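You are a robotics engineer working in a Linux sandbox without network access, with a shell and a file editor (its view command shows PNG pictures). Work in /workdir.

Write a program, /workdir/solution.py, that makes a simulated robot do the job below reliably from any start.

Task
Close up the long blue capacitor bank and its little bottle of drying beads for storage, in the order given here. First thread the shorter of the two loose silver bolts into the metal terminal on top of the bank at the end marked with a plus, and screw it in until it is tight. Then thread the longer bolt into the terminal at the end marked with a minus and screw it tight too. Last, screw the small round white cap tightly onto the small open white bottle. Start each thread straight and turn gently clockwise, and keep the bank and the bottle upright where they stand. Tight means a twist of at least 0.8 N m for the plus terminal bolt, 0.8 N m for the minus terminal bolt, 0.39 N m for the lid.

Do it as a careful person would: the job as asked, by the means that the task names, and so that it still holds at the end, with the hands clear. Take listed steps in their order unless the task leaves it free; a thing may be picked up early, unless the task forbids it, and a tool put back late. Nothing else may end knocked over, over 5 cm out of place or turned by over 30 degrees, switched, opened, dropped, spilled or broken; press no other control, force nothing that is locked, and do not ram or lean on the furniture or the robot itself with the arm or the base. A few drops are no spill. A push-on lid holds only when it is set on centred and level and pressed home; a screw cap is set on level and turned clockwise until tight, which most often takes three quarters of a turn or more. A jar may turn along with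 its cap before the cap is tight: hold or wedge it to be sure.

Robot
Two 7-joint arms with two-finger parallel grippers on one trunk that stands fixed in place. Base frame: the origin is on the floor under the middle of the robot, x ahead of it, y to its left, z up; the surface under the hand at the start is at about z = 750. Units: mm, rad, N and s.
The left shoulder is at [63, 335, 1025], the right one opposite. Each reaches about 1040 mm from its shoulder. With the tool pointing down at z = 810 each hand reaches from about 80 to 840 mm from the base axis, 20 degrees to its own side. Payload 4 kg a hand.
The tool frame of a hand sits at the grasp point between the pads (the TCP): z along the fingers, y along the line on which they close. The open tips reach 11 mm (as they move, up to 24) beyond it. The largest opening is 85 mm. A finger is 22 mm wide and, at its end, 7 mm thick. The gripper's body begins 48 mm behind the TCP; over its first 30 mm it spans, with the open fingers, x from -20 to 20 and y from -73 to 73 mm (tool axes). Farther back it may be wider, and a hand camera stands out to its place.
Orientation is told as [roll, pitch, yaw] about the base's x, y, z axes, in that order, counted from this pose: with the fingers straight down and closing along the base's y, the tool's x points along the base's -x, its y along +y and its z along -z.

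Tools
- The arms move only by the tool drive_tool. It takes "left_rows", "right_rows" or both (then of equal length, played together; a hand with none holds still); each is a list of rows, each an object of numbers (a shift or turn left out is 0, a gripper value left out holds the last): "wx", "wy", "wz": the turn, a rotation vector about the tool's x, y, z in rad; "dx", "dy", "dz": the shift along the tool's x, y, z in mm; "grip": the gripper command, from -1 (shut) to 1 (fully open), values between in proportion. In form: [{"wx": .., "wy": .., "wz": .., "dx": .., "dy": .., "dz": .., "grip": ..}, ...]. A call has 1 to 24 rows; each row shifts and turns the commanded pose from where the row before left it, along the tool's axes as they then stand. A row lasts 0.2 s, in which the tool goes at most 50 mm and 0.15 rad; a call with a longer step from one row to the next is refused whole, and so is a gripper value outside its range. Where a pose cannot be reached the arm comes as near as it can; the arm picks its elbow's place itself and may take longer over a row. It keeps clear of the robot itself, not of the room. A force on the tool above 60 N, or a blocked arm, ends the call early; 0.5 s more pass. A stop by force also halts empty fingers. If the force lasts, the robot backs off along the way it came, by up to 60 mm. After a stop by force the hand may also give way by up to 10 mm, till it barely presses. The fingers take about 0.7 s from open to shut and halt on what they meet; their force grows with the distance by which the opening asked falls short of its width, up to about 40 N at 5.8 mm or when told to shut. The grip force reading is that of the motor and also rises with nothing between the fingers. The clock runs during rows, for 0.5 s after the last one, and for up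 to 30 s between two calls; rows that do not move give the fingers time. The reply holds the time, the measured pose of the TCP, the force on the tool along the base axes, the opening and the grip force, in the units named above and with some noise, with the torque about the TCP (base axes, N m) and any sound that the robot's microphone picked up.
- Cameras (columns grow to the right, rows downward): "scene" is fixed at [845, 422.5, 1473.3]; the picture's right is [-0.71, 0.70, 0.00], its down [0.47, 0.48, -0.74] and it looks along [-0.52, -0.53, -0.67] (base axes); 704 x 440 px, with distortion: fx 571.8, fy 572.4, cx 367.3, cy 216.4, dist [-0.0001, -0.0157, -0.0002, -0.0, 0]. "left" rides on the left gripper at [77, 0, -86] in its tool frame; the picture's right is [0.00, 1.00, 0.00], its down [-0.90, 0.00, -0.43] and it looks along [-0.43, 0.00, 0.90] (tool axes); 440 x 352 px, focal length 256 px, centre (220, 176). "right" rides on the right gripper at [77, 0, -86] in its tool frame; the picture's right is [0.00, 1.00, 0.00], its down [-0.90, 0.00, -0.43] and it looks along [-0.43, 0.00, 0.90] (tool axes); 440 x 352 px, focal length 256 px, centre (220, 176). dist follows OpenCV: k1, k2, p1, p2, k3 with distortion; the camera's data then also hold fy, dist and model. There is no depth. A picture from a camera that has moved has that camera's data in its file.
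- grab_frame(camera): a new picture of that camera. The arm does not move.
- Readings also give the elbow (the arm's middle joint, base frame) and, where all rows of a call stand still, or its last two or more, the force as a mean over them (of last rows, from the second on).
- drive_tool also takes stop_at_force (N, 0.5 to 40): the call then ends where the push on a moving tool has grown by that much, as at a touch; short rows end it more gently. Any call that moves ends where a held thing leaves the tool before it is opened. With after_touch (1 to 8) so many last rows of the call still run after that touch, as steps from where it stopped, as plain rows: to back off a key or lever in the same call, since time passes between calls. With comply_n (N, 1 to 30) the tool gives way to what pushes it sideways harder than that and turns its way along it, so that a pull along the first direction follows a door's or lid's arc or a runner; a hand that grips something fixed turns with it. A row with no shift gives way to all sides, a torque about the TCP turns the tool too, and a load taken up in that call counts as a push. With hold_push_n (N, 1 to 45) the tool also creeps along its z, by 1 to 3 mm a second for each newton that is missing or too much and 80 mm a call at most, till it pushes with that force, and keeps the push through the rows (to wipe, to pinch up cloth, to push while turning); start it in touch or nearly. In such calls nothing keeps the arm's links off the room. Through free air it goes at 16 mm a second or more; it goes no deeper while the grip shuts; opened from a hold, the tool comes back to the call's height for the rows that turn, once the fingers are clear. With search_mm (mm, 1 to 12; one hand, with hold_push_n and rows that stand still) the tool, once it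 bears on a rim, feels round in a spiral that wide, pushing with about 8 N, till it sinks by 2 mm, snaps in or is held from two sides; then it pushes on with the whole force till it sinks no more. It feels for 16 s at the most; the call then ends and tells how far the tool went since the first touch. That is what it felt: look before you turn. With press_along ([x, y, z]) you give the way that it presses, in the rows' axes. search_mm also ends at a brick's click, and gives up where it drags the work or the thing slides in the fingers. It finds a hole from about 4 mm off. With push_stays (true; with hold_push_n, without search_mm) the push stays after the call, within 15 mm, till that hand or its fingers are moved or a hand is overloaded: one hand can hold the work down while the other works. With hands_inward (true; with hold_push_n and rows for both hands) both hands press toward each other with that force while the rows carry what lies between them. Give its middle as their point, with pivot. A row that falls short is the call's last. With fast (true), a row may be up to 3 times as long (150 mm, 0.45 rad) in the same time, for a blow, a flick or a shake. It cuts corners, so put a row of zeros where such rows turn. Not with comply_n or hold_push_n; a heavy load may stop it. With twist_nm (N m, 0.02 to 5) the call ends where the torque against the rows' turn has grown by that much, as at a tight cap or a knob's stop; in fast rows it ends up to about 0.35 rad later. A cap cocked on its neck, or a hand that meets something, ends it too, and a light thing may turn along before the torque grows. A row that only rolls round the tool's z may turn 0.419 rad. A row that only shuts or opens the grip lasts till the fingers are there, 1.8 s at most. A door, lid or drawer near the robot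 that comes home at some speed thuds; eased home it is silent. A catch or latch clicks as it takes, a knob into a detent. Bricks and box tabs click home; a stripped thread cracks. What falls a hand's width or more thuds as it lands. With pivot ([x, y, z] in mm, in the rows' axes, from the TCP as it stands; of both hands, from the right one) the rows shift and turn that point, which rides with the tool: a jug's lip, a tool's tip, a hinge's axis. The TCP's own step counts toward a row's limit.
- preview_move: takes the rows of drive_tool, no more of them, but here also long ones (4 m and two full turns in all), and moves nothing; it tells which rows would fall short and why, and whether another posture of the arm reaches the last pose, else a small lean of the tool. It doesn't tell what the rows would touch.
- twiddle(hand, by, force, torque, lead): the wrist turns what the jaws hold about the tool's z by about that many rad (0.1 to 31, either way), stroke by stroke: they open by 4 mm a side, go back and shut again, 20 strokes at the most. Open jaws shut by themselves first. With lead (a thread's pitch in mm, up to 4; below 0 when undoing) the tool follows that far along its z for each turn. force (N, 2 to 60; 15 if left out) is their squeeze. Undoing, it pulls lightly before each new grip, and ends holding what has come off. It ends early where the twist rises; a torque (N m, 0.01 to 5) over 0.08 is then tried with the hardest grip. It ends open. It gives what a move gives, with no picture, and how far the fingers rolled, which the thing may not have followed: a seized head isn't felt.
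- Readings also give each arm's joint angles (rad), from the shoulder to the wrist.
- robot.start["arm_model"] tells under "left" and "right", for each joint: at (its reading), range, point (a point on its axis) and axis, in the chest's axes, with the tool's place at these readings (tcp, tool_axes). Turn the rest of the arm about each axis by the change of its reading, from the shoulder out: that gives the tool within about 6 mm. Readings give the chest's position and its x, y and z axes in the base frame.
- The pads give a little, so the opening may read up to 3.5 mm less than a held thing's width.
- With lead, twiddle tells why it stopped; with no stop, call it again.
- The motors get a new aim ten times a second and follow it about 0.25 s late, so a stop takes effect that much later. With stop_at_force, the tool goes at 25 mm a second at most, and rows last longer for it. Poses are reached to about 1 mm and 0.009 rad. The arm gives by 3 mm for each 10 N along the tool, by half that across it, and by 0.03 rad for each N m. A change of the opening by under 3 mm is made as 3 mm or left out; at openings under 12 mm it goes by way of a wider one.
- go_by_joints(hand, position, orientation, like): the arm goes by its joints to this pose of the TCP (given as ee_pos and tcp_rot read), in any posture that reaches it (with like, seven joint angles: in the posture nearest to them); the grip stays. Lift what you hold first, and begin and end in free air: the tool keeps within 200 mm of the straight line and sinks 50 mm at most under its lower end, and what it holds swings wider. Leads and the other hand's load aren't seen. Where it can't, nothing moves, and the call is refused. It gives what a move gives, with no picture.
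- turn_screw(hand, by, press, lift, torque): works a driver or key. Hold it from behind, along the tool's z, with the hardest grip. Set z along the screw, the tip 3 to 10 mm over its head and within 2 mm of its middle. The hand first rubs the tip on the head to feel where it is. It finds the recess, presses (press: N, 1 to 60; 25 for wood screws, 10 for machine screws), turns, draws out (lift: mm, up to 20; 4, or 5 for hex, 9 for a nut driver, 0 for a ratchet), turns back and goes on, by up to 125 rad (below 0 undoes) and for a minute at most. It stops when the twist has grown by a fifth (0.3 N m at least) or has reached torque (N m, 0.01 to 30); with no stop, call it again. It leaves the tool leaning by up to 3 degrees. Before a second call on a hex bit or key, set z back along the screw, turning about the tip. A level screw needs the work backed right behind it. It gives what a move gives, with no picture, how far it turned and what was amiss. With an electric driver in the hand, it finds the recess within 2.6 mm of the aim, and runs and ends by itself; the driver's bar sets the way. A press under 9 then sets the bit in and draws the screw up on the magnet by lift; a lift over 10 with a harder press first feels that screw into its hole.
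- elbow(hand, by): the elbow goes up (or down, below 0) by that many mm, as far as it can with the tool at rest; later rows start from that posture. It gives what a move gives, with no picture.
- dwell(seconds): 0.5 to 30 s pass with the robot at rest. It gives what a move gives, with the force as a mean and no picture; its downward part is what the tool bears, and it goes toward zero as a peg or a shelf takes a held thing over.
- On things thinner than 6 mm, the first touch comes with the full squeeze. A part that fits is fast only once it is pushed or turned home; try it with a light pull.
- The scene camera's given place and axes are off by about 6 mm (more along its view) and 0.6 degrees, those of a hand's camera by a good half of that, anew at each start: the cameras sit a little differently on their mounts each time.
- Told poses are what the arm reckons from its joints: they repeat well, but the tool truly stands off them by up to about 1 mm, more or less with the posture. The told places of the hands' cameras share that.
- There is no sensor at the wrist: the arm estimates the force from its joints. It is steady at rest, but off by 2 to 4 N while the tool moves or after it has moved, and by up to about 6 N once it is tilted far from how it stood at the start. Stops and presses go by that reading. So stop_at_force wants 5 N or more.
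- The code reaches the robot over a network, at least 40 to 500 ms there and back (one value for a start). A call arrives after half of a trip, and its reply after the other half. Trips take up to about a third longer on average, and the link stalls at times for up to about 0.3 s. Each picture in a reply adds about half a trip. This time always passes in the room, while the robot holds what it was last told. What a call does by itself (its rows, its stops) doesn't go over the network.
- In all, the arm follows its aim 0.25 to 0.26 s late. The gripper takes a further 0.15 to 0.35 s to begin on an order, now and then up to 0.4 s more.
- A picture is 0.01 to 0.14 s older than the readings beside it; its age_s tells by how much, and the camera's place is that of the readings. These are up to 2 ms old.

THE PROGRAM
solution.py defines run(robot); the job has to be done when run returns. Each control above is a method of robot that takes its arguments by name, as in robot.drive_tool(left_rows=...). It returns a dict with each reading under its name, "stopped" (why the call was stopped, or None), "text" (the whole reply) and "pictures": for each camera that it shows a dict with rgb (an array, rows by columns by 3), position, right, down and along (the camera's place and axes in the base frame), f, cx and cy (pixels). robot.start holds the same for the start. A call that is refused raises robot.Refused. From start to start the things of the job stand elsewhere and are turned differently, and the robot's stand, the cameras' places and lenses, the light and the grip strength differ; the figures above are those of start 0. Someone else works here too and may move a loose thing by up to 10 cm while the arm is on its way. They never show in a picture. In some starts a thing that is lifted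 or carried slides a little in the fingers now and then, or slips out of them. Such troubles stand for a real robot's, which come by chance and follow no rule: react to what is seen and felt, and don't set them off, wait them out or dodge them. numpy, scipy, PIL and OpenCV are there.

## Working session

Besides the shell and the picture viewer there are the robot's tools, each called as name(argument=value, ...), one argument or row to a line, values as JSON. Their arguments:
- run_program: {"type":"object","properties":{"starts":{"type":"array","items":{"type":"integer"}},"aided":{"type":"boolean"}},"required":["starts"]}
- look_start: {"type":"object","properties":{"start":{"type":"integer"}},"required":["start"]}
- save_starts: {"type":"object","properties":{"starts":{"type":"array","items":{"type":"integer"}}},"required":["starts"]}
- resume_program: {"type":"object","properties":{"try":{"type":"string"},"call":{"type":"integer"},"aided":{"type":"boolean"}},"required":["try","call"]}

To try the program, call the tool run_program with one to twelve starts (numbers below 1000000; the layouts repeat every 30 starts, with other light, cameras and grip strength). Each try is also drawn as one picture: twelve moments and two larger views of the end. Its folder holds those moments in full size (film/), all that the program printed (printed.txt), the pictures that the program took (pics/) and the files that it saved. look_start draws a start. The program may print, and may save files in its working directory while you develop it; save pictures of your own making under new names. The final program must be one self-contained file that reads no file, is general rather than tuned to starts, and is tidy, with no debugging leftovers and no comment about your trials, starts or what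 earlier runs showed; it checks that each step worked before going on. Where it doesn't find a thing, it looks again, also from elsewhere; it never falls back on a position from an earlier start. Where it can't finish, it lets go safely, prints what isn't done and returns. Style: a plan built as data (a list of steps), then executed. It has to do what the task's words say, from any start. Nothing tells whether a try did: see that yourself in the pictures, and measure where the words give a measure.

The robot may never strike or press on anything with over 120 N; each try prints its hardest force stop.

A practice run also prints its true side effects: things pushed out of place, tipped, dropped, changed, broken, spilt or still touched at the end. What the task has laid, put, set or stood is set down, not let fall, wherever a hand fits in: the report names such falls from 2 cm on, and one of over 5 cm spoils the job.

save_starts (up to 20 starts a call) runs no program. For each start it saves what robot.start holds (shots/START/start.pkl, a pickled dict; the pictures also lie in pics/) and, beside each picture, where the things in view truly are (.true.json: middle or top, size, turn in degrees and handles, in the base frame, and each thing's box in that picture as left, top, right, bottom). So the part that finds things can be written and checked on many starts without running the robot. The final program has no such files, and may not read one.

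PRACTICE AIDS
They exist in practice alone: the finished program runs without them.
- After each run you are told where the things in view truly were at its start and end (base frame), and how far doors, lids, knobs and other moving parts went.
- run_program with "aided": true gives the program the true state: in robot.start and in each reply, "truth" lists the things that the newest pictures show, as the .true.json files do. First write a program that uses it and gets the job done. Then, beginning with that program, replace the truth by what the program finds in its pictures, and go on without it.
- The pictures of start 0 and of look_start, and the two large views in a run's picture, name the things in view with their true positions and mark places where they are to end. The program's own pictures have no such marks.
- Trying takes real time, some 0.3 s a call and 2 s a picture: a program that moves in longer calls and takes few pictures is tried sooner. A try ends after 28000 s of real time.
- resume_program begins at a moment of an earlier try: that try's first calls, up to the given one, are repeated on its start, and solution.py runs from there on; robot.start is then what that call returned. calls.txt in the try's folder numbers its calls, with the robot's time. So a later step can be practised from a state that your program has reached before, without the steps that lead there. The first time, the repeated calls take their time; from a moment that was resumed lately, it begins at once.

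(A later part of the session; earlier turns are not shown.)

```bash
cd /workdir/runs; ls | tail -8; for s in 120 127; do echo "=== $s"; cut -c1-210 037_start$s/log.txt | grep -v "stroke tw" | grep -v "  sight cap.*1\.0$" | head -150; done
```

```text
035_start99
036_start90
036_start91
037_start120
037_start121
037_start123
037_start127
037_start133
=== 120
STEP 0.0 look over the table
STEP 40.6 find the cap
  cap 0.7412797 [372.67, 173.41, 762.0]
STEP 40.6 calibrate the left camera
CAL left [4.29, -0.4, -5.28, -1.78, 1.44, -2.36] [370.52, 170.41, 762.0] 0.37
STEP 66.7 calibrate the right camera
  sight cap [370.88, 167.41, 762.0] off [0.36, -3.0] 0.0 0.98
  sight cap [372.57, 170.32, 762.0] off [2.05, -0.08] 0.0 0.96
  sight cap [365.36, 172.86, 762.0] off [-5.16, 2.45] 0.0 0.96
CAL right [0.04, -3.97, 5.16, -2.69, -2.33, -2.46] [368.81, 171.57, 762.0] 0.23
STEP 91.5 find the bank
  bank [(0.78, [527.0, 112.0, 893.0]), (0.76, [608.0, -202.0, 893.0]), (0.23, [622.0, -155.0, 893.0]), (0.22, [592.0, -35.0, 893.0]), (0.2, [605.0, -89.0, 893.0]), (0.2, [574.0, 17.0, 893.0]), (0.19, [609.0, -1
STEP 91.5 read the signs on the bank
  signs [-0.01, 0.7]
STEP 128.8 find the bottle
  bottle [532.98, 187.14, 814.0] 0.5879316
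STEP 164.8 find the long bolt
  long bolt 0.39 [379.88, 30.86, 750.0] {'short bolt': 0.14, 'long bolt': 0.26}
STEP 197.4 find the short bolt
  short bolt 0.35 [380.01, -129.06, 750.0] {'short bolt': 0.36, 'long bolt': 0.2}
STEP 232.6 note what else is on the table
  clutter 197 {'cap': [368.8, 171.6, 762.0], 'plus': [608.0, -202.4, 893.0], 'minus': [527.2, 112.2, 893.0], 'bottle': [533.0, 187.1, 814.0], 'long bolt': [381.9, 30.9, 759.3], 'short bolt': [382.0, -130.1, 759
STEP 232.6 pick up the short bolt
  pick short bolt right 1.1 angle 32.66 dip 90.0 24.0
  sight short bolt [379.73, -128.91, 759.3] off [-2.28, 1.16] 0.0 0.6
  sight short bolt [379.63, -129.28, 759.3] off [-0.1, -0.37] 0.0 0.82
  gripped [379.5, -129.1, 794.7] yaw [0.11, -0.23, -147.31] F [0.5, -1.7, 2.5] T [0.24, 0.12, -0.11] 16.7  []
STEP 253.0 thread the short bolt into the plus terminal
  sight terminal [607.89, -202.45, 893.0] off [-0.07, -0.09] 0.0 0.96
  touch [607.5, -202.9, 937.5] yaw [0.0, -0.11, -76.66] F [1.2, -1.4, 0.3] T [0.28, 0.22, -0.13] 16.7 stopped in row 12 (r []
  sight short bolt [607.82, -203.83, 901.3] off [-0.07, -1.38] 0.0 0.54
  touch [607.7, -202.2, 938.0] yaw [0.0, -0.11, -76.2] F [1.7, -2.5, 1.4] T [0.33, 0.11, -0.1] 16.7 stopped in row 9 (ri []
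  turned [607.7, -202.3, 937.2] yaw [-0.23, -0.23, 103.53] F [-0.4, -3.6, 5.9] T [0.09, 0.19, -0.14] 16.7  []
  pulled [607.7, -202.3, 937.3] yaw [0.0, -0.11, 103.59] F [3.4, -3.2, -7.5] T [0.11, 0.01, -0.18] 16.7  []
STEP 287.1 screw the short bolt in
  lean right 90.0
  sight washer [607.96, -201.69, 894.3] off [0.07, 0.76] 0.0 0.74
STEP 508.4 tighten the short bolt
  stance 0.71 left 12.0 [90.0, 26.36, 90.0] [1.16, 1.01, -0.36, 1.01, -1.45, -1.61, 1.15] [634.98, -328.85, 950.0]
  sight washer [610.81, -203.49, 894.3] off [2.86, -1.79] 0.0 0.77
  side touch [595.8, -206.9, 907.7] yaw [0.23, 80.21, -167.7] F [1.1, 0.1, -0.8] T [-0.07, 0.24, 0.46] 40.1  []
  top touch [607.4, -201.5, 911.8] yaw [0.11, -0.52, -77.69] F [1.0, -0.6, 1.2] T [0.14, 0.15, -0.1] 40.1  []
   twists [0.19, 0.25, 0.31, 0.03, 0.13, -0.18, -0.27, 0.26, 0.02, 0.04, -0.07] peak 0.25 [0.0, 0.0] [-174.0, nan, 104.0, nan, 148.0]
   twists [0.5, 0.46, 0.51, 0.85, 0.93, 0.52, 0.64, 0.71, 0.67, 0.72, 0.87] peak 0.77 [35.7, 35.9] [176.0, nan, 104.0, nan, 148.0]
   twists [0.83, 0.78, 0.61, 0.76, 0.82, 0.96, 0.37, 0.76, 0.61, 0.65, 0.69] peak 0.85 [36.0, 35.3] [175.0, nan, 104.0, nan, 148.0]
   twists [0.72, 0.68, 0.67, 0.59, 1.05, 0.96, 0.62, 0.48, 0.4, 0.67, 0.64] peak 0.88 [35.7, 35.9] [175.0, nan, 104.0, nan, 148.0]
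   twists [0.64, 0.55, 0.69, 0.82, 0.83, 0.71, 0.51, 0.68, 0.86, 0.48, 0.54] peak 0.78 [35.9, 35.9] [175.0, nan, 104.0, nan, 148.0]
   twists [0.95, 0.84, 0.97, 0.9, 1.08, 0.76, 0.71, 0.9, 0.81, 0.63, 0.71] peak 0.98 [35.7, 35.7] [175.0, nan, 104.0, nan, 148.0]
STEP 733.2 pick up the long bolt
  pick long bolt left 1.07 angle -43.32 dip 90.0 24.0
  sight long bolt [380.55, 29.64, 759.3] off [-1.32, -1.21] 0.0 0.69
  sight long bolt [380.28, 29.54, 759.3] off [-0.27, -0.1] 0.0 0.69
  gripped [381.0, 29.1, 810.9] yaw [0.0, 0.23, 136.71] F [0.4, -0.3, -0.8] T [0.13, 0.14, -0.06] 16.7  []
STEP 753.8 thread the long bolt into the minus terminal
  sight terminal [528.65, 112.2, 893.0] off [1.49, -0.01] 0.0 1.0
  touch [529.0, 113.4, 954.2] yaw [-0.11, 0.29, -115.22] F [0.1, -0.3, 1.1] T [0.15, -0.07, 0.05] 16.7 stopped in row 13 (l []
  sight long bolt [528.79, 111.7, 901.3] off [0.14, -0.5] 0.0 0.85
  touch [529.2, 113.7, 954.1] yaw [0.17, -0.23, -115.68] F [0.8, -0.4, -0.2] T [0.03, 0.09, 0.06] 16.7 stopped in row 10 (l []
  turned [528.3, 111.4, 953.6] yaw [-0.11, -0.29, 64.29] F [3.0, 0.4, 4.8] T [0.17, 0.42, -0.02] 16.7  []
  pulled [528.4, 111.4, 953.6] yaw [0.23, -0.17, 64.4] F [2.1, -1.1, -13.4] T [0.11, 0.35, -0.01] 16.7  []
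STEP 784.1 screw the long bolt in
  lean left 90.0
  sight washer [529.4, 113.31, 894.3] off [0.75, 1.12] 0.0 0.89
STEP 1004.5 tighten the long bolt
  stance 0.57 right 12.0 [-90.0, 26.36, 90.0] [1.06, 0.54, -0.36, 2.06, -1.24, -1.36, 0.61] [502.37, 240.47, 950.0]
  sight washer [527.9, 113.5, 894.3] off [-1.51, 0.19] 0.0 0.83
  side touch [513.1, 110.3, 903.8] yaw [-0.4, 80.1, -168.39] F [2.3, -0.7, 2.8] T [0.41, 0.13, 0.26] 40.5  []
  top touch [529.4, 112.7, 912.8] yaw [0.0, -0.23, 101.7] F [0.4, -0.1, -0.4] T [0.02, 0.11, 0.0] 39.4  []
   twists [0.27, 0.1, 0.64, 0.14, 0.41, 0.29, 0.24, 0.09, 0.19, 0.36, 0.08] peak 0.4 [0.1, 0.1] [175.0, -138.0, 104.0, 90.0, 148.0]
   twists [0.13, 0.4, 0.5, 0.91, 0.82, 0.75, 0.62, 0.7, 0.8, 0.51, 0.67] peak 0.83 [36.2, 36.0] [175.0, -149.0, 104.0, 90.0, 148.0]
   twists [0.78, 0.6, 0.79, 0.81, 0.87, 0.83, 0.79, 0.52, 0.24, 0.25, 0.81] peak 0.84 [35.9, 36.3] [175.0, -149.0, 104.0, 90.0, 148.0]
   twists [0.52, 0.1, 0.65, 0.78, 0.61, 1.07, 0.85, 0.78, 0.43, 0.42, 0.37] peak 0.9 [35.5, 36.1] [175.0, -149.0, 104.0, 90.0, 148.0]
   twists [0.41, 0.63, 0.48, 0.58, 0.6, 0.81, 0.65, 0.55, 0.45, 0.25, 0.54] peak 0.69 [36.5, 35.8] [175.0, -149.0, 104.0, 90.0, 148.0]
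   twists [0.57, 0.44, 0.33, 0.82, 0.83, 0.71, 0.63, 0.43, 0.29, 0.42, 0.43] peak 0.79 [35.7, 36.3] [175.0, -149.0, 104.0, 90.0, 148.0]
   twists [0.21, 0.47, 0.54, 0.6, 0.52, 0.99, 0.81, 0.74, 0.66, 0.33, 0.66] peak 0.85 [35.7, 35.5] [175.0, -149.0, 104.0, 90.0, 148.0]
STEP 1250.8 pick up the cap
  sight bottle [534.18, 186.03, 814.0] off [1.21, -1.1] 150.79 0.83
  sight bottle [532.85, 185.26, 814.0] off [-0.12, -1.87] 148.0 0.92
  pick cap left 1.09 angle -37.86 dip 90.0 10.0
  sight cap [370.18, 169.68, 762.0] off [1.37, -1.89] 0.0 0.95
  sight cap [369.99, 169.59, 762.0] off [-0.18, -0.09] 0.0 0.68
  gripped [370.1, 169.6, 775.7] yaw [-0.17, 0.0, 141.98] F [2.7, -0.2, 1.5] T [0.06, 0.47, 0.02] 30.3  []
STEP 1274.7 set the cap on the bottle
SETBACK the left hand cannot reach [525. 159. 862.]
STEP 1309.0 look over the table
STEP 1332.8 find the cap
  cap 0.7441716 [368.87, 172.12, 762.0]
STEP 1332.8 find the bank
  bank [(0.34, [523.0, 114.0, 893.0]), (0.24, [603.0, -203.0, 893.0]), (0.2, [576.0, 20.0, 893.0]), (0.18, [528.0, 11.0, 893.0]), (0.16, [573.0, 92.0, 893.0]), (0.15, [556.0, -113.0, 893.0]), (0.14, [513.0, 70.
STEP 1332.8 find the bottle
  bottle [533.24, 185.31, 814.0] 0.6029532
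STEP 1359.7 find the long bolt
STEP 1359.7 find the short bolt
STEP 1359.7 note what else is on the table
  clutter 129 {'plus': [608.0, -201.7, 893.0], 'minus': [529.4, 113.3, 893.0], 'bottle': [533.2, 185.3, 814.0], 'cap': [368.9, 172.1, 762.0]}
STEP 1359.7 pick up the cap
  sight bottle [533.75, 185.82, 814.0] off [0.51, 0.52] 145.6 0.84
  sight bottle [533.15, 184.88, 814.0] off [-0.09, -0.42] 147.07 0.82
  pick cap left 1.09 angle -37.77 dip 90.0 10.0
  sight cap [370.04, 169.99, 762.0] off [1.17, -2.13] 0.0 0.99
  sight cap [370.09, 170.07, 762.0] off [0.05, 0.08] 0.0 0.68
  gripped [370.2, 170.4, 775.4] yaw [0.23, 0.11, 142.21] F [2.0, 0.8, -0.2] T [-0.03, 0.27, 0.08] 30.3  []
STEP 1389.5 set the cap on the bottle
SETBACK the left hand cannot reach [525. 159. 861.]
STEP 1423.5 look over the table
STEP 1448.6 find the cap
  cap 0.7394349 [370.08, 171.08, 762.0]
STEP 1448.6 find the bank
  bank [(0.33, [524.0, 111.0, 893.0]), (0.26, [606.0, -197.0, 893.0]), (0.18, [529.0, 7.0, 893.0]), (0.16, [611.0, -108.0, 893.0]), (0.15, [493.0, 110.0, 893.0]), (0.15, [512.0, -6.0, 893.0]), (0.15, [544.0, -5
STEP 1448.6 find the bottle
  bottle [532.9, 185.67, 814.0] 0.62307787
STEP 1475.0 find the long bolt
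STEP 1475.0 find the short bolt
STEP 1475.0 note what else is on the table
  clutter 138 {'plus': [608.0, -201.7, 893.0], 'minus': [529.4, 113.3, 893.0], 'bottle': [532.9, 185.7, 814.0], 'cap': [370.1, 171.1, 762.0]}
STEP 1475.0 pick up the cap
  sight bottle [533.61, 185.81, 814.0] off [0.7, 0.14] 148.26 0.83
  sight bottle [532.64, 184.92, 814.0] off [-0.27, -0.75] 148.18 0.9
  pick cap left 1.09 angle -37.83 dip 90.0 10.0
  sight cap [370.22, 170.56, 762.0] off [-0.01, -0.07] 0.0 0.78
  gripped [370.3, 171.1, 775.6] yaw [-0.23, -0.29, 142.21] F [-0.5, 0.5, -0.2] T [0.06, -0.06, 0.04] 30.3  []
STEP 1504.8 set the cap on the bottle
SETBACK the left hand cannot reach [524. 159. 862.]
STEP 1539.0 look over the table
STEP 1563.2 find the cap
  cap 0.75205237 [370.7, 172.27, 762.0]
STEP 1563.2 find the bank
  bank [(0.3, [527.0, 118.0, 893.0]), (0.22, [576.0, 21.0, 893.0]), (0.21, [594.0, -41.0, 893.0]), (0.21, [544.0, -49.0, 893.0]), (0.21, [558.0, -107.0, 893.0]), (0.17, [561.0, 80.0, 893.0]), (0.16, [628.0, -11
STEP 1563.2 find the bottle
  bottle [532.72, 185.28, 814.0] 0.6056856
STEP 1590.6 find the long bolt
STEP 1590.6 find the short bolt
STEP 1590.6 note what else is on the table
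  clutter 171 {'plus': [608.0, -201.7, 893.0], 'minus': [529.4, 113.3, 893.0], 'bottle': [532.7, 185.3, 814.0], 'cap': [370.7, 172.3, 762.0]}
STEP 1590.6 pick up the cap
  sight bottle [533.77, 185.73, 814.0] off [1.05, 0.46] 147.74 0.8
  sight bottle [532.72, 185.07, 814.0] off [-0.0, -0.2] 150.58 0.98
  pick cap left 1.09 angle -37.61 dip 90.0 10.0
  sight cap [370.99, 170.41, 762.0] off [0.23, -0.49] 0.0 0.82
  gripped [370.6, 170.6, 776.4] yaw [0.11, -0.29, 142.38] F [2.0, -0.5, -1.7] T [0.21, 0.25, -0.14] 30.3  []
STEP 1619.0 set the cap on the bottle
  sight bottle [532.94, 185.17, 814.0] off [-0.3, -0.24] 148.32 0.7
  sight cap [526.6, 156.07, 855.2] off [0.02, -1.25] 0.0 0.87
SETBACK the left hand was stopped in row 2 (left hand): the force on the tool passed its limit at 72 N (the readings are from after the stop); the commanded pose is now the measured one
STEP 1653.8 look over the table
STEP 1678.1 find the cap
  cap 0.778622 [370.6, 170.7, 762.0]
STEP 1678.1 find the bank
  bank [(0.31, [601.0, -203.0, 893.0]), (0.22, [528.0, 119.0, 893.0]), (0.15, [526.0, 13.0, 893.0]), (0.15, [579.0, -133.0, 893.0]), (0.15, [513.0, 72.0, 893.0]), (0.13, [512.0, 59.0, 893.0]), (0.13, [564.0, 75
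STEP 1678.1 find the bottle
=== 127
STEP 0.0 look over the table
STEP 44.1 find the cap
  cap 0.7529108 [374.31, 73.3, 762.0]
STEP 44.1 calibrate the left camera
CAL left [1.36, 4.64, 0.6, 2.31, 0.04, 2.84] [369.34, 69.8, 762.0] 0.14
STEP 74.0 calibrate the right camera
  sight cap [371.28, 73.93, 762.0] off [1.93, 4.12] 0.0 0.98
  sight cap [373.86, 76.67, 762.0] off [4.52, 6.87] 0.0 0.98
CAL right [1.97, -1.23, -9.17, 8.38, -10.54, -4.78] [370.1, 71.04, 762.0] 0.19
STEP 101.5 find the bank
  bank [(0.76, [672.0, -156.0, 893.0]), (0.69, [346.0, -177.0, 893.0]), (0.26, [631.0, -178.0, 893.0]), (0.21, [391.0, -195.0, 893.0]), (0.21, [573.0, -185.0, 893.0]), (0.17, [451.0, -191.0, 893.0]), (0.15, [51
STEP 101.5 read the signs on the bank
  signs [0.87, 0.01]
STEP 128.9 find the bottle
  bottle [303.32, 323.85, 814.0] 0.44091046
STEP 164.1 find the long bolt
  long bolt 0.47 [380.95, -70.04, 750.0] {'short bolt': 0.21, 'long bolt': 0.34}
STEP 198.3 find the short bolt
  short bolt 0.28 [379.64, -228.75, 750.0] {'short bolt': 0.17, 'long bolt': 0.12}
  short bolt 0.26 [379.95, -69.04, 750.0] {'short bolt': 0.27, 'long bolt': 0.36}
  on bank [665.34, -149.81, 902.3] [([669.8, -154.9, 902.3], 0.25), ([667.4, -149.0, 902.3], 0.38)] 0.24683559
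  on bank [343.08, -172.72, 902.3] [([345.5, -175.8, 902.3], 0.42), ([339.6, -174.2, 902.3], 0.26)] 0.27166125
  on bank [504.59, -187.22, 899.3] [([510.3, -186.2, 899.3], 0.0), ([509.5, -191.1, 899.3], 0.0)] 0.032889333
SETBACK the short bolt is not to be seen
STEP 299.2 look over the table
STEP 327.0 find the cap
  cap 0.80582035 [369.73, 70.28, 762.0]
STEP 327.0 find the bank
  bank [(0.7, [346.0, -177.0, 893.0]), (0.62, [672.0, -156.0, 893.0]), (0.19, [521.0, -193.0, 893.0]), (0.18, [397.0, -200.0, 893.0]), (0.16, [450.0, -191.0, 893.0]), (0.14, [426.0, -165.0, 893.0]), (0.14, [569
STEP 327.0 find the bottle
  bottle [303.05, 324.71, 814.0] 0.5185787
STEP 355.2 find the long bolt
  long bolt 0.4 [380.05, -69.29, 750.0] {'short bolt': 0.2, 'long bolt': 0.37}
STEP 376.0 find the short bolt
  short bolt 0.34 [379.72, -230.7, 750.0] {'short bolt': 0.15, 'long bolt': 0.12}
  short bolt 0.24 [728.17, 64.28, 750.0] {'short bolt': 0.25, 'long bolt': 0.11}
  short bolt 0.22 [379.05, -69.29, 750.0] {'short bolt': 0.23, 'long bolt': 0.35}
  on bank [347.22, -174.7, 902.3] [([346.4, -176.0, 902.3], 0.43), ([348.6, -173.6, 902.3], 0.31)] 0.26521564
  on bank [666.16, -151.07, 902.3] [([671.2, -155.3, 902.3], 0.37), ([667.8, -149.1, 902.3], 0.47)] 0.24928841
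  on bank [446.57, -190.73, 899.3] [([449.6, -199.5, 899.3], 0.0), ([450.1, -197.5, 899.3], 0.21)] 0.028741267
SETBACK the short bolt is not to be seen
STEP 480.0 look over the table
STEP 509.3 find the cap
  cap 0.76856977 [370.9, 70.44, 762.0]
STEP 509.3 find the bank
  bank [(0.69, [346.0, -176.0, 893.0]), (0.38, [672.0, -156.0, 893.0]), (0.17, [453.0, -194.0, 893.0]), (0.17, [513.0, -143.0, 893.0]), (0.16, [573.0, -140.0, 893.0]), (0.15, [450.0, -143.0, 893.0]), (0.14, [37
STEP 509.3 find the bottle
  bottle [305.61, 323.52, 814.0] 0.45751083
STEP 536.0 find the long bolt
  long bolt 0.43 [379.65, -69.31, 750.0] {'short bolt': 0.2, 'long bolt': 0.32}
STEP 556.6 find the short bolt
  short bolt 0.31 [379.86, -229.61, 750.0] {'short bolt': 0.24, 'long bolt': 0.13}
  short bolt 0.22 [379.13, -68.29, 750.0] {'short bolt': 0.23, 'long bolt': 0.34}
  on bank [346.35, -178.98, 902.3] [([346.7, -176.3, 902.3], 0.44), ([348.7, -173.6, 902.3], 0.34)] 0.27361953
  on bank [452.77, -195.1, 899.3] [([449.6, -200.4, 899.3], 0.0), ([451.5, -196.8, 899.3], 0.4)] 0.12380217
  on bank [572.82, -139.65, 899.3] [([575.7, -133.7, 899.3], 0.47), ([571.7, -131.7, 899.3], 0.0)] 0.042003307
SETBACK the short bolt is not to be seen
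STEP 637.8 look over the table
STEP 665.9 find the cap
  cap 0.7889732 [369.74, 70.45, 762.0]
STEP 665.9 find the bank
  bank [(0.73, [346.0, -176.0, 893.0]), (0.35, [672.0, -156.0, 893.0]), (0.19, [584.0, -189.0, 893.0]), (0.18, [572.0, -184.0, 893.0]), (0.17, [460.0, -200.0, 893.0]), (0.16, [689.0, -121.0, 893.0]), (0.15, [51
STEP 665.9 find the bottle
  bottle [303.49, 323.77, 814.0] 0.48626977
STEP 694.2 find the long bolt
  long bolt 0.47 [379.11, -69.5, 750.0] {'short bolt': 0.24, 'long bolt': 0.33}
STEP 715.0 find the short bolt
  short bolt 0.31 [378.47, -229.08, 750.0] {'short bolt': 0.2, 'long bolt': 0.17}
  short bolt 0.25 [716.24, 114.7, 750.0] {'short bolt': 0.18, 'long bolt': 0.05}
  short bolt 0.24 [378.11, -68.5, 750.0] {'short bolt': 0.2, 'long bolt': 0.33}
  on bank [353.64, -174.96, 902.3] [([346.0, -175.7, 902.3], 0.37), ([348.8, -175.8, 902.3], 0.32)] 0.25748682
  on bank [510.72, -187.84, 899.3] [([518.5, -187.6, 899.3], 0.0), ([513.7, -193.8, 899.3], 0.42)] 0.043962754
  on bank [450.72, -191.59, 899.3] [([455.1, -199.2, 899.3], 0.0), ([450.8, -197.1, 899.3], 0.41)] 0.031079374
SETBACK the short bolt is not to be seen
STEP 817.5 look over the table
STEP 845.7 find the cap
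  cap 0.75769824 [370.34, 70.29, 762.0]
STEP 845.7 find the bank
  bank [(0.65, [347.0, -176.0, 893.0]), (0.28, [672.0, -156.0, 893.0]), (0.19, [393.0, -143.0, 893.0]), (0.18, [451.0, -147.0, 893.0]), (0.16, [511.0, -142.0, 893.0]), (0.16, [572.0, -185.0, 893.0]), (0.15, [51
STEP 845.7 find the bottle
  bottle [302.4, 325.44, 814.0] 0.4872375
STEP 873.0 find the long bolt
  long bolt 0.47 [380.09, -69.46, 750.0] {'short bolt': 0.22, 'long bolt': 0.34}
STEP 893.7 find the short bolt
  short bolt 0.42 [378.98, -229.16, 750.0] {'short bolt': 0.28, 'long bolt': 0.12}
STEP 914.1 note what else is on the table
  clutter 101 {'cap': [370.3, 70.3, 762.0], 'plus': [672.0, -155.7, 893.0], 'minus': [346.2, -176.5, 893.0], 'bottle': [302.4, 325.4, 814.0], 'long bolt': [381.1, -68.5, 759.3], 'short bolt': [380.0, -230.2, 75
STEP 914.1 pick up the short bolt
  pick short bolt right 0.48 angle 98.2 dip 55.62 24.0
  sight short bolt [379.87, -229.94, 759.3] off [-0.11, 0.23] 0.0 0.62
  sight short bolt [380.21, -230.78, 759.3] off [0.34, -0.85] 0.0 0.65
  gripped [379.8, -230.5, 794.9] yaw [0.11, 34.26, -81.47] F [0.2, -0.8, 1.7] T [0.0, 0.11, -0.23] 16.7  []
STEP 934.7 thread the short bolt into the plus terminal
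  sight terminal [671.76, -156.71, 893.0] off [-0.29, -0.98] 0.0 1.0
  touch [671.9, -157.4, 937.8] yaw [0.11, 34.03, -103.93] F [0.8, -0.1, 1.8] T [-0.13, 0.04, 0.01] 16.7 stopped in row 14 (r []
  sight short bolt [669.73, -157.6, 901.3] off [-2.04, -0.89] 0.0 0.38
  touch [672.3, -156.5, 938.2] yaw [-0.11, 34.61, -103.48] F [-0.7, -0.8, 0.8] T [-0.04, 0.13, 0.0] 16.7 stopped in row 11 (r []
  turned [672.3, -156.0, 938.3] yaw [0.29, 34.61, 136.82] F [-1.0, 0.8, 4.7] T [0.04, 0.29, -0.14] 16.7  []
  pulled [673.0, -157.7, 938.4] yaw [0.46, 34.38, 136.71] F [-0.2, -0.1, -15.1] T [0.16, 0.12, -0.02] 16.7  []
STEP 974.2 screw the short bolt in
  lean right 90.0
  sight washer [671.89, -156.16, 894.3] off [0.13, 0.55] 0.0 0.81
STEP 1220.3 tighten the short bolt
  stance 0.62 left 294.0 [90.0, 26.36, 90.0] [0.65, 0.71, 0.58, 1.75, -2.11, 1.27, 2.29] [553.13, -209.04, 950.0]
  sight washer [670.76, -156.81, 894.3] off [-1.13, -0.65] 0.0 0.84
  side touch [665.1, -143.4, 904.2] yaw [-0.17, 80.5, 113.62] F [-1.8, 3.7, 2.9] T [0.28, 0.61, -0.04] 40.5  []
  top touch [672.2, -156.3, 911.5] yaw [-0.11, -0.11, -156.02] F [1.4, -0.6, 1.3] T [0.15, 0.32, 0.16] 40.1  []
   twists [0.11, 0.07, 0.19, 0.12, 0.15, 0.09, 0.22, 0.33, 0.45, 0.33, 0.6] peak 0.46 [0.6, 0.0] [94.0, nan, -176.0, nan, 157.0]
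   twists [-0.15, 0.11, 0.32, 0.49, 0.51, 0.54, 0.79, 0.79, 1.05, 1.29, 1.16] peak 1.17 [30.5, 30.6] [83.0, nan, -176.0, nan, 157.0]
STEP 1348.9 pick up the long bolt
  pick long bolt right 1.0 angle 49.74 dip 90.0 24.0
  sight long bolt [380.18, -69.7, 759.3] off [-0.91, -1.24] 0.0 0.76
  sight long bolt [379.77, -70.13, 759.3] off [-0.42, -0.43] 0.0 0.69
  gripped [379.6, -69.9, 810.4] yaw [-0.17, 0.11, -130.46] F [0.5, -0.8, -1.1] T [0.19, 0.1, 0.03] 16.7  []
STEP 1366.2 thread the long bolt into the minus terminal
  sight terminal [346.64, -178.15, 893.0] off [0.44, -1.61] 0.0 1.0
  touch [346.7, -178.6, 953.4] yaw [-0.11, 0.0, -60.79] F [1.1, 0.0, 1.4] T [0.07, 0.18, 0.16] 16.7 stopped in row 14 (r []
  sight long bolt [346.58, -178.83, 901.3] off [-0.06, -0.68] 0.0 0.82
  touch [347.6, -178.3, 953.7] yaw [0.17, 0.0, -61.08] F [0.6, -1.3, -0.4] T [0.13, 0.12, 0.08] 16.3 stopped in row 8 (ri []
  turned [346.3, -177.4, 952.7] yaw [0.11, 0.11, 118.83] F [1.1, -1.1, 2.6] T [0.08, -0.14, -0.04] 16.7  []
  pulled [345.1, -177.8, 952.5] yaw [0.4, 0.11, 118.83] F [3.6, 1.3, -13.1] T [-0.03, -0.12, -0.05] 16.7  []
STEP 1402.0 screw the long bolt in
  lean right 90.0
  sight washer [345.43, -176.02, 894.3] off [-1.21, 2.12] 0.0 0.9
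STEP 1654.6 tighten the long bolt
  stance 0.79 left 258.0 [90.0, 26.36, 90.0] [0.06, 0.56, -0.36, 2.01, 1.64, -1.18, -0.61] [218.27, -149.0, 950.0]
  sight washer [344.23, -176.95, 894.3] off [-1.2, -0.93] 0.0 0.64
  side touch [347.4, -162.2, 903.7] yaw [0.11, 79.87, 78.21] F [-2.4, 2.7, 1.5] T [0.06, 0.14, 0.45] 40.5  []
  top touch [345.0, -176.5, 911.5] yaw [0.0, 0.0, 168.11] F [0.4, -0.5, 0.4] T [0.15, 0.13, -0.03] 40.1  []
   twists [0.61, 0.82, 0.69, 0.72, 0.75, 0.67, 0.7, 0.68, 0.76, 0.74, 0.7] peak 0.74 [0.0, 0.1] [83.0, 169.0, -176.0, 90.0, 157.0]
   twists [0.14, 0.28, 0.56, 0.71, 0.56, 0.78, 0.64, 0.64, 0.9, 1.12, 1.09] peak 1.04 [30.9, 30.7] [82.0, 157.0, -177.0, 90.0, 157.0]
   twists [0.86, 1.02, 1.21, 0.84, 0.58, 0.63, 0.72, 0.62, 0.6, 0.96, 1.15] peak 1.03 [30.7, 30.4] [82.0, 156.0, -177.0, 90.0, 157.0]
   twists [0.27, 0.57, 0.77, 0.62, 0.64, 0.6, 0.53, 0.48, 0.38, 0.92, 0.9] peak 0.73 [30.6, 30.7] [82.0, 156.0, -177.0, 90.0, 157.0]
STEP 1842.3 pick up the cap
  sight bottle [303.05, 324.99, 814.0] off [0.65, -0.45] 156.0 0.99
  sight bottle [302.58, 324.08, 814.0] off [0.18, -1.37] 160.42 0.76
  pick cap left 1.09 angle -40.39 dip 90.0 10.0
  sight cap [369.77, 69.87, 762.0] off [-0.57, -0.42] 0.0 0.95
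  sight cap [369.32, 70.13, 762.0] off [-0.45, 0.26] 0.0 0.91
  gripped [369.7, 70.4, 776.0] yaw [-0.29, 0.0, 139.8] F [-0.2, 2.7, 2.0] T [-0.47, 0.1, -0.01] 30.4  []
STEP 1878.1 set the cap on the bottle
  sight bottle [303.3, 324.57, 814.0] off [0.48, 0.04] 132.62 0.64
  sight cap [274.62, 326.62, 847.9] off [-0.62, 0.44] 0.0 0.87
  cap top 825.8 off [0.1 0. ] [304.1, 324.7, 839.8] yaw [0.17, -0.11, 177.39] F [-0.8, 0.6, 2.3] T [-0.13, -0.04, 0.15] 30.4 stopped in row 6 (le []
  cap top 825.9 off [1.3 0.1] [305.3, 324.8, 839.9] yaw [-0.11, 0.29, 177.39] F [0.5, 0.3, 2.0] T [-0.1, 0.13, 0.13] 30.4 stopped in row 5 (le []
  cap top 825.9 off [0.5 0.5] [304.5, 325.2, 839.9] yaw [0.11, -0.11, 177.39] F [0.1, 1.2, 1.6] T [-0.12, 0.07, 0.16] 30.4 stopped in row 6 (le []
  cap top 825.9 off [0.  1.3] [304.0, 326.0, 839.9] yaw [0.23, -0.11, 177.9] F [-0.4, 1.1, 2.4] T [-0.24, 0.01, 0.1] 30.4 stopped in row 6 (le []
  cap top 820.3 off [-1.4  0. ] [302.6, 324.7, 834.3] yaw [-0.52, 0.11, 177.39] F [-1.0, 1.7, 3.8] T [-0.27, -0.16, 0.19] 30.4 stopped in row 10 (l []
      truth silica gel bottle [303.0, 325.0, 782.0] 156.0 0
      truth lid [303.0, 325.0, 814.0] 128.0 0
```

```bash
cd /workdir/runs; ls 037_start121 | head -20; ls 037_start121/pics | wc -l; for s in 121 123 133; do echo "=== $s"; cut -c1-230 037_start$s/log.txt | grep -A22 -m1 "pick up the short"; done; tail -30 037_start127/log.txt | cut -c1-200; cat /workdir/dev/common.py
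```

```text
calls.txt
film.png
log.txt
printed.txt
solution.py
trace.txt
0
=== 121
STEP 239.4 pick up the short bolt
  pick short bolt left 0.83 angle -45.3 dip 64.22 24.0
  sight short bolt [378.41, -129.45, 759.3] off [-1.05, -0.71] 0.0 0.57
  sight short bolt [379.04, -129.72, 759.3] off [0.63, -0.26] 0.0 0.62
  gripped [379.2, -130.4, 795.6] yaw [0.11, 25.67, 134.7] F [2.8, 0.1, 0.3] T [0.11, 0.43, -0.17] 16.8  []
STEP 274.9 thread the short bolt into the plus terminal
  sight terminal [463.72, -210.66, 893.0] off [-1.78, -0.76] 0.0 0.88
  touch [464.9, -211.2, 938.6] yaw [0.0, 25.9, -173.49] F [2.2, 0.5, 0.6] T [0.18, 0.26, 0.12] 17.2 stopped in row 14 (l []
  sight short bolt [454.71, -211.95, 901.3] off [-9.01, -1.29] 0.0 0.44
  touch [473.8, -209.6, 936.6] yaw [0.17, 25.9, -172.98] F [2.5, -0.2, -0.6] T [0.29, 0.06, 0.0] 17.2 stopped in row 11 (l []
  turned [459.4, -221.3, 933.4] yaw [0.11, 26.01, 66.81] F [2.9, 0.9, 7.9] T [0.28, 0.57, -0.21] 16.3  []
  pulled [459.6, -220.3, 937.1] yaw [0.0, 26.01, 66.69] F [3.5, -0.2, 0.5] T [0.12, 0.51, -0.27] 16.3  []
  touch [474.4, -210.2, 933.3] yaw [0.34, 26.01, -173.09] F [3.4, -0.7, 0.9] T [0.29, 0.28, -0.04] 16.3 stopped in row 9 (le []
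  sight short bolt [469.98, -210.95, 901.3] off [6.27, -0.29] 0.0 0.51
  touch [468.7, -210.1, 933.4] yaw [0.0, 25.78, -173.38] F [3.9, 1.4, 0.3] T [-0.08, 0.3, -0.09] 16.3 stopped in row 10 (l []
  turned [459.1, -217.6, 925.4] yaw [0.11, 26.18, 66.69] F [0.7, -2.2, 7.7] T [0.51, 0.58, -0.17] 16.0  []
  pulled [462.2, -214.9, 931.2] yaw [0.29, 25.67, 67.21] F [2.7, -0.3, -0.8] T [0.01, 0.34, -0.21] 16.3  []
  touch [468.9, -209.5, 924.1] yaw [0.0, 25.5, -172.98] F [4.3, -0.1, 0.6] T [0.3, 0.34, -0.06] 16.0 stopped in row 14 (l []
  sight short bolt [469.28, -212.28, 901.3] off [5.56, -1.62] 0.0 0.26
SETBACK the short bolt is not where it was
STEP 365.1 look over the table
STEP 391.7 find the cap
  cap 0.78179455 [368.4, 169.65, 762.0]
=== 123
STEP 232.8 pick up the short bolt
  pick short bolt right 1.09 angle 22.89 dip 90.0 24.0
  sight short bolt [428.86, -179.89, 759.3] off [-0.62, -0.02] 0.0 0.73
  sight short bolt [428.54, -180.0, 759.3] off [-0.32, -0.11] 0.0 0.79
  gripped [428.4, -180.1, 795.0] yaw [-0.06, 0.11, -157.11] F [-0.5, 0.6, 0.1] T [-0.06, -0.11, -0.02] 16.8  []
STEP 251.7 thread the short bolt into the plus terminal
  sight terminal [611.42, -273.36, 893.0] off [-0.38, -0.27] 0.0 1.0
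  touch [611.0, -272.1, 937.5] yaw [0.0, -0.11, -83.71] F [1.0, -1.7, 1.4] T [0.2, 0.16, 0.08] 17.2 stopped in row 18 (r []
  sight short bolt [614.32, -269.76, 901.3] off [2.9, 3.6] 0.0 0.28
SETBACK the short bolt is not where it was
STEP 292.6 look over the table
STEP 319.1 find the cap
  cap 0.766039 [419.29, 118.4, 762.0]
STEP 319.1 find the bank
  bank [(0.36, [693.0, 42.0, 893.0]), (0.34, [612.0, -274.0, 893.0]), (0.19, [608.0, -165.0, 893.0]), (0.17, [671.0, -123.0, 893.0]), (0.13, [584.0, -165.0, 893.0]), (0.13, [514.0, -98.0, 893.0]), (0.2, [605.0, -165.0, 896.0]), (0
STEP 319.1 find the bottle
  bottle [503.79, 385.75, 814.0] 0.38838595
STEP 349.9 find the long bolt
  long bolt 0.37 [430.08, -20.18, 750.0] {'short bolt': 0.29, 'long bolt': 0.43}
STEP 372.9 find the short bolt
  short bolt 0.27 [430.08, -19.18, 750.0] {'short bolt': 0.28, 'long bolt': 0.43}
  short bolt 0.13 [529.81, -287.54, 750.0] {'short bolt': 0.05, 'long bolt': 0.01}
  on bank [608.0, -272.06, 902.3] [([608.4, -277.2, 902.3], 0.45), ([611.5, -265.9, 902.3], 0.26)] 0.28597754
=== 133
STEP 216.8 pick up the short bolt
  pick short bolt right 0.97 angle -51.68 dip 90.0 24.0
  sight short bolt [379.85, -279.52, 759.3] off [-0.47, 1.83] 0.0 0.81
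  sight short bolt [379.53, -279.38, 759.3] off [-0.32, 0.14] 0.0 0.84
  gripped [379.3, -279.5, 794.8] yaw [-0.06, 0.0, 128.69] F [-1.4, -0.1, 1.3] T [0.11, -0.4, 0.09] 16.5  []
STEP 242.8 thread the short bolt into the plus terminal
  sight terminal [342.48, -176.71, 893.0] off [0.85, -1.17] 0.0 0.89
  touch [342.4, -176.9, 937.5] yaw [-0.52, 0.23, -61.08] F [0.7, 0.1, -0.2] T [0.04, 0.04, 0.11] 16.8 stopped in row 13 (r []
  sight short bolt [343.53, -177.05, 901.3] off [1.04, -0.35] 0.0 0.58
  touch [341.0, -176.3, 937.8] yaw [0.11, 0.17, -61.13] F [-0.9, -0.5, 2.1] T [0.06, -0.27, 0.11] 16.5 stopped in row 5 (ri []
  turned [341.7, -176.3, 937.1] yaw [0.23, 0.0, 119.12] F [-4.3, 3.6, 3.6] T [0.12, -0.13, 0.18] 16.5  []
  pulled [342.1, -178.2, 938.0] yaw [0.52, 0.0, 118.95] F [-3.3, -0.2, -15.1] T [0.13, 0.05, 0.08] 16.5  []
STEP 276.6 screw the short bolt in
  lean right 90.0
  stroke tw 0.05 [-101.   90.   -2.] [342.6, -176.0, 946.1] yaw [0.52, 0.29, 118.49] F [-4.0, -3.3, 0.5] T [0.16, -0.21, 0.05] 16.5  []
  stroke tw 0.09 [79. 90. -1.] [340.3, -174.1, 946.8] yaw [-0.29, -0.57, 118.49] F [-4.1, 2.2, 1.7] T [0.11, -0.29, 0.08] 16.5  []
  stroke tw 0.15 [-101.   90.   -1.] [341.5, -175.6, 946.5] yaw [-0.29, 0.17, 118.43] F [-5.5, -2.4, 3.3] T [-0.02, 0.03, 0.14] 16.5  []
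  stroke tw 0.19 [79. 90. -1.] [341.1, -174.9, 945.9] yaw [0.11, 0.17, 118.49] F [-5.3, -1.5, 1.6] T [-0.03, 0.02, 0.18] 16.5  []
  stroke tw 0.02 [-101.   90.   -1.] [341.3, -175.7, 945.8] yaw [-0.52, -0.23, 118.6] F [-4.5, 4.2, 0.9] T [-0.18, -0.26, 0.02] 16.5  []
  stroke tw 0.29 [79. 90. -1.] [341.3, -175.5, 945.8] yaw [-0.11, -0.63, 118.6] F [-7.8, 0.1, 3.6] T [0.01, -0.34, 0.28] 16.5  []
  stroke tw -0.03 [-102.   90.   -1.] [341.3, -175.7, 945.9] yaw [-0.11, 0.17, 118.43] F [-6.2, 0.0, 3.1] T [-0.03, 0.04, -0.04] 16.5  []
  stroke tw 0.11 [78. 90. -1.] [341.6, -175.9, 945.9] yaw [-0.11, 0.11, 118.37] F [-7.5, 0.8, 1.9] T [-0.16, -0.21, 0.1] 16.5  []
  stroke tw 0.11 [-102.   90.   -1.] [341.3, -175.0, 946.0] yaw [0.46, -0.29, 118.32] F [-5.0, 1.0, -0.1] T [0.1, -0.24, 0.1] 16.5  []
  sight bottle [303.05, 324.99, 814.0] off [0.65, -0.45] 156.0 0.99
  sight bottle [302.58, 324.08, 814.0] off [0.18, -1.37] 160.42 0.76
  pick cap left 1.09 angle -40.39 dip 90.0 10.0
  sight cap [369.77, 69.87, 762.0] off [-0.57, -0.42] 0.0 0.95
  sight cap [369.32, 70.13, 762.0] off [-0.45, 0.26] 0.0 0.91
  gripped [369.7, 70.4, 776.0] yaw [-0.29, 0.0, 139.8] F [-0.2, 2.7, 2.0] T [-0.47, 0.1, -0.01] 30.4  []
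STEP 1878.1 set the cap on the bottle
  sight bottle [303.3, 324.57, 814.0] off [0.48, 0.04] 132.62 0.64
  sight cap [274.62, 326.62, 847.9] off [-0.62, 0.44] 0.0 0.87
  cap top 825.8 off [0.1 0. ] [304.1, 324.7, 839.8] yaw [0.17, -0.11, 177.39] F [-0.8, 0.6, 2.3] T [-0.13, -0.04, 0.15] 30.4 stopped in row 6 (le []
  cap top 825.9 off [1.3 0.1] [305.3, 324.8, 839.9] yaw [-0.11, 0.29, 177.39] F [0.5, 0.3, 2.0] T [-0.1, 0.13, 0.13] 30.4 stopped in row 5 (le []
  cap top 825.9 off [0.5 0.5] [304.5, 325.2, 839.9] yaw [0.11, -0.11, 177.39] F [0.1, 1.2, 1.6] T [-0.12, 0.07, 0.16] 30.4 stopped in row 6 (le []
  cap top 825.9 off [0.  1.3] [304.0, 326.0, 839.9] yaw [0.23, -0.11, 177.9] F [-0.4, 1.1, 2.4] T [-0.24, 0.01, 0.1] 30.4 stopped in row 6 (le []
  cap top 820.3 off [-1.4  0. ] [302.6, 324.7, 834.3] yaw [-0.52, 0.11, 177.39] F [-1.0, 1.7, 3.8] T [-0.27, -0.16, 0.19] 30.4 stopped in row 10 (l []
      truth silica gel bottle [303.0, 325.0, 782.0] 156.0 0
      truth lid [303.0, 325.0, 814.0] 128.0 0
STEP 1918.2 take hold of the bottle
  stance 0.1 right 126.0 [-15.79, 90.0, 90.0] [0.69, 0.86, 0.12, 1.3, -1.49, 1.54, 2.15] [408.47, 400.98, 980.0]
  sight cap [304.23, 322.67, 820.5] off [0.93, -1.9] 0.0 0.94
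  side grip, askew 32 [310.2, 315.9, 792.2] yaw [1.38, 80.1, -52.6] F [3.1, 0.0, 1.7] T [0.03, -0.09, -0.01] 30.8  []
  sight cap [303.41, 325.52, 820.5] off [0.11, 0.95] 0.0 0.91
      truth silica gel bottle [303.0, 325.0, 782.0] 156.0 0
      truth lid [303.0, 325.0, 814.0] 127.0 0
STEP 1981.3 screw the cap tight
   twists [0.08, 0.05, 0.1, 0.1, 0.14, 0.07] peak 0.11 [0.0, 30.4] [nan, nan, -177.0, 127.0, 156.0]
  cap tw 0.15 30.8 [ 37. 156.] [303.9, 325.5, 833.1] yaw [-0.4, 0.11, -159.8] F [-1.0, 0.5, 5.6] T [-0.43, -0.02, 0.2] 30.4  []
  cap tw 0.04 30.8 [-53. 156.] [304.0, 325.3, 832.1] yaw [-0.92, 0.52, -159.57] F [0.2, 0.9, 5.2] T [-0.22, 0.19, 0.16] 30.4  []
  cap tw 0.03 27.2 [-142.  137.] [304.0, 325.0, 830.6] yaw [-0.23, 0.29, -159.11] F [1.4, 1.6, 0.8] T [-0.33, 0.34, 0.23] 30.4 stopped in row 17 (l []
   twists [0.26, 0.32, 0.33, 0.43, 0.43, 0.51, 0.35, 0.34, 0.27, 0.29, 0.21, 0.25, 0.26, 0.52] peak 0.46 [30.9, 31.0] [nan, nan, -177.0, -173.0, 116.0]
  bottle turned -32.21 [-142.0, 147.0]
import pickle, json, glob, numpy as np, cv2
def load(s): return pickle.load(open(f'/workdir/shots/{s}/start.pkl','rb'))
def truth(s):
    T={}
    for c in ['scene','right','left']:
        for t in json.load(open(f'/workdir/shots/{s}/pics/000_{c}.true.json'))['things']:
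            T.setdefault(t['name'],t)
    return Tls: cannot access '037_start121/pics': No such file or directory
```

```bash
cd /workdir/runs; awk '$1>245 && $1<300' 037_start123/trace.txt | cut -c1-260; echo; grep -A16 "pick up the long" 037_start133/log.txt | head -30 | cut -c1-220; df -h /workdir | tail -1; du -sh /workdir/*; nproc; free -g | head -2
```

```text
245.5 drive r 2 [429.0, -179.5, 833.3] [0, 0, -157] [0.2, 0.5, -0.2, 2.0, 0.2, 0.7, -0.1] el [265, -286, 1390] F [1.8, -0.4, 1.9] 34.0  
248.4 drive r 9 [428.4, -180.1, 794.9] [0, 0, -157] [0.3, 0.6, -0.2, 2.0, 0.2, 0.5, -0.2] el [291, -274, 1372] F [-0.4, 0.4, -0.1] 34.0  
250.1 drive r 3 [428.4, -180.1, 795.0] [0, 0, -157] [0.3, 0.6, -0.2, 2.0, 0.2, 0.5, -0.2] el [291, -274, 1372] F [-0.5, 0.6, 0.1] 16.8  
251.7 drive r 4 [429.1, -180.6, 820.1] [0, 0, -157] [0.2, 0.6, -0.2, 2.0, 0.2, 0.6, -0.1] el [274, -282, 1384] F [-0.3, -1.3, -0.6] 16.8  
253.4 drive r 5 [429.0, -178.9, 973.1] [0, 0, -157] [0.2, 0.3, -0.2, 1.8, 0.1, 1.1, -0.1] el [183, -311, 1427] F [1.0, 1.2, -0.8] 16.8  
256.4 drive r 11 [614.7, -298.1, 973.5] [0, 0, -83] [-0.2, 0.7, -0.4, 1.2, 0.3, 1.3, 1.4] el [320, -381, 1352] F [0.8, -0.7, -1.3] 16.8  
257.9 drive r 2 [610.9, -272.9, 973.8] [0, 0, -84] [-0.1, 0.7, -0.4, 1.2, 0.3, 1.3, 1.4] el [320, -368, 1354] F [0.8, -0.1, -0.9] 16.8  
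259.1 drive r 2 [612.4, -274.3, 973.8] [0, 0, -84] [-0.1, 0.7, -0.4, 1.2, 0.3, 1.3, 1.4] el [321, -369, 1353] F [2.6, 1.2, -1.2] 16.8  
260.2 drive r 2 [611.2, -273.1, 973.8] [0, 0, -84] [-0.1, 0.7, -0.4, 1.2, 0.3, 1.3, 1.4] el [320, -368, 1354] F [1.9, -0.7, -2.5] 16.8  
265.8 drive r 24 [612.0, -272.8, 949.1] [0, 0, -84] [-0.1, 0.7, -0.4, 1.2, 0.3, 1.3, 1.4] el [326, -369, 1348] F [1.2, -0.6, 0.6] 16.8  
270.1 drive r 24 [611.0, -272.1, 937.5] [0, 0, -84] [-0.1, 0.7, -0.4, 1.2, 0.3, 1.2, 1.4] el [329, -369, 1346] F [1.0, -1.7, 1.4] 17.2 stopped in row 18 (right hand): the force on the tool changed by as much as was asked; the 
271.6 drive r 2 [611.4, -273.2, 973.1] [0, 0, -84] [-0.1, 0.7, -0.4, 1.2, 0.3, 1.3, 1.4] el [320, -368, 1353] F [1.5, -1.4, 1.4] 17.2  
274.6 drive r 11 [428.2, -180.9, 973.7] [0, 0, -157] [0.2, 0.3, -0.2, 1.8, 0.1, 1.1, -0.1] el [180, -311, 1428] F [2.7, 0.7, 0.8] 17.2  
276.3 drive r 5 [427.4, -179.6, 825.1] [0, 0, -157] [0.3, 0.5, -0.2, 2.0, 0.2, 0.6, -0.1] el [268, -280, 1387] F [2.2, -0.4, 0.6] 17.2  
281.8 drive r 24 [428.7, -179.9, 801.5] [0, 0, -157] [0.3, 0.6, -0.2, 2.0, 0.2, 0.6, -0.1] el [286, -273, 1375] F [2.5, -1.9, 0.4] 17.2  
284.8 drive r 24 [429.0, -179.7, 794.0] [0, 0, -157] [0.3, 0.6, -0.2, 2.0, 0.2, 0.5, -0.2] el [291, -270, 1372] F [0.8, 0.1, -0.8] 17.2 stopped in row 11 (right hand): the force on the tool changed by as much as was asked; the 
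286.5 drive r 3 [429.0, -179.7, 794.0] [0, 0, -157] [0.3, 0.6, -0.2, 2.0, 0.2, 0.5, -0.2] el [291, -271, 1372] F [0.9, 0.1, -1.2] 31.5  
288.1 drive r 4 [428.3, -179.9, 896.1] [0, 0, -157] [0.2, 0.4, -0.2, 1.9, 0.1, 0.8, -0.1] el [221, -298, 1412] F [1.8, 0.0, -0.1] 31.5  
291.4 drive r 13 [481.6, -586.9, 1059.0] [0, 0, 149] [-0.4, 0.4, 0.2, 1.2, -0.1, 1.5, 0.1] el [223, -413, 1404] F [1.4, -0.7, -1.3] 31.5  
292.6 drive r 2 [480.1, -586.0, 1060.0] [0, 0, 149] [-0.4, 0.4, 0.2, 1.2, -0.1, 1.5, 0.1] el [221, -412, 1405] F [1.4, -0.3, -1.4] 31.5  
294.3 drive l 5 [460.5, 447.0, 1070.0] [0, 0, -160] [-0.5, 0.3, -0.3, 1.5, 0.1, 1.4, -0.1] el [153, 392, 1430] F [-0.8, -0.8, -0.1] 85.2  
296.6 drive l 6 [409.4, 257.1, 1070.3] [0, -1, -161] [-0.2, 0.1, -0.5, 1.6, 0.1, 1.4, -0.6] el [116, 348, 1441] F [-0.1, -0.6, -1.0] 85.2  
299.0 drive l 6 [570.1, 196.7, 1070.5] [0, 0, -161] [0.0, 0.6, -0.5, 1.1, 0.2, 1.6, -0.8] el [285, 331, 1380] F [0.8, -0.8, -0.7] 85.2  

STEP 747.4 pick up the long bolt
  pick long bolt right 0.49 angle -86.56 dip 55.62 24.0
  sight long bolt [379.78, -119.48, 759.3] off [-0.35, -0.18] 0.0 0.65
  sight long bolt [379.94, -119.24, 759.3] off [0.16, 0.25] 0.0 0.73
  gripped [380.1, -119.6, 810.6] yaw [0.0, 34.38, 93.62] F [-2.3, -1.1, 0.6] T [0.28, -0.37, 0.35] 16.8  []
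STEP 762.2 thread the long bolt into the minus terminal
  sight terminal [667.69, -185.2, 893.0] off [-1.01, -2.75] 0.0 1.0
  touch [667.3, -186.5, 948.1] yaw [0.11, 34.09, -106.11] F [-1.2, 0.9, 1.7] T [-0.31, -0.13, -0.06] 16.5 stopped in row 20 (r []
  sight long bolt [666.1, -189.95, 901.3] off [-1.58, -4.75] 0.0 0.53
  touch [668.5, -181.9, 948.2] yaw [0.0, 34.84, -106.68] F [0.1, 1.4, 1.9] T [-0.34, -0.13, 0.0] 16.5 stopped in row 9 (ri []
  turned [670.8, -186.9, 948.1] yaw [-0.29, 35.12, 133.1] F [-3.0, 0.2, 6.0] T [0.28, -0.32, 0.25] 15.9  []
  pulled [670.4, -188.1, 952.2] yaw [0.11, 35.12, 133.27] F [-2.3, -1.2, -0.7] T [0.02, -0.35, 0.27] 15.9  []
  touch [668.6, -182.5, 941.8] yaw [0.0, 34.49, -106.46] F [-0.2, 1.5, 2.2] T [-0.26, 0.05, 0.15] 15.9 stopped in row 16 (r []
  sight long bolt [667.84, -184.99, 901.3] off [0.16, 0.21] 0.0 0.31
  touch [668.7, -183.0, 941.8] yaw [-0.23, 34.21, -106.51] F [0.5, 1.1, 1.6] T [-0.26, 0.01, 0.0] 15.9 stopped in row 10 (r []
  turned [668.7, -186.7, 920.3] yaw [-0.4, 34.21, 133.21] F [-2.8, -1.7, -0.8] T [0.17, -0.39, 0.24] 15.9  []
  pulled [668.2, -186.5, 929.0] yaw [-0.4, 34.21, 133.33] F [-3.4, -0.6, -0.4] T [0.16, -0.51, 0.06] 15.9  []
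/dev/vda        252G  1.9G   80G   3% /
13M	/workdir/dev
4.0K	/workdir/pics
379M	/workdir/runs
80M	/workdir/shots
72K	/workdir/solution.py
940K	/workdir/start0
2
               total        used        free      shared  buff/cache   available
Mem:               3           0           3           0           0           3
```

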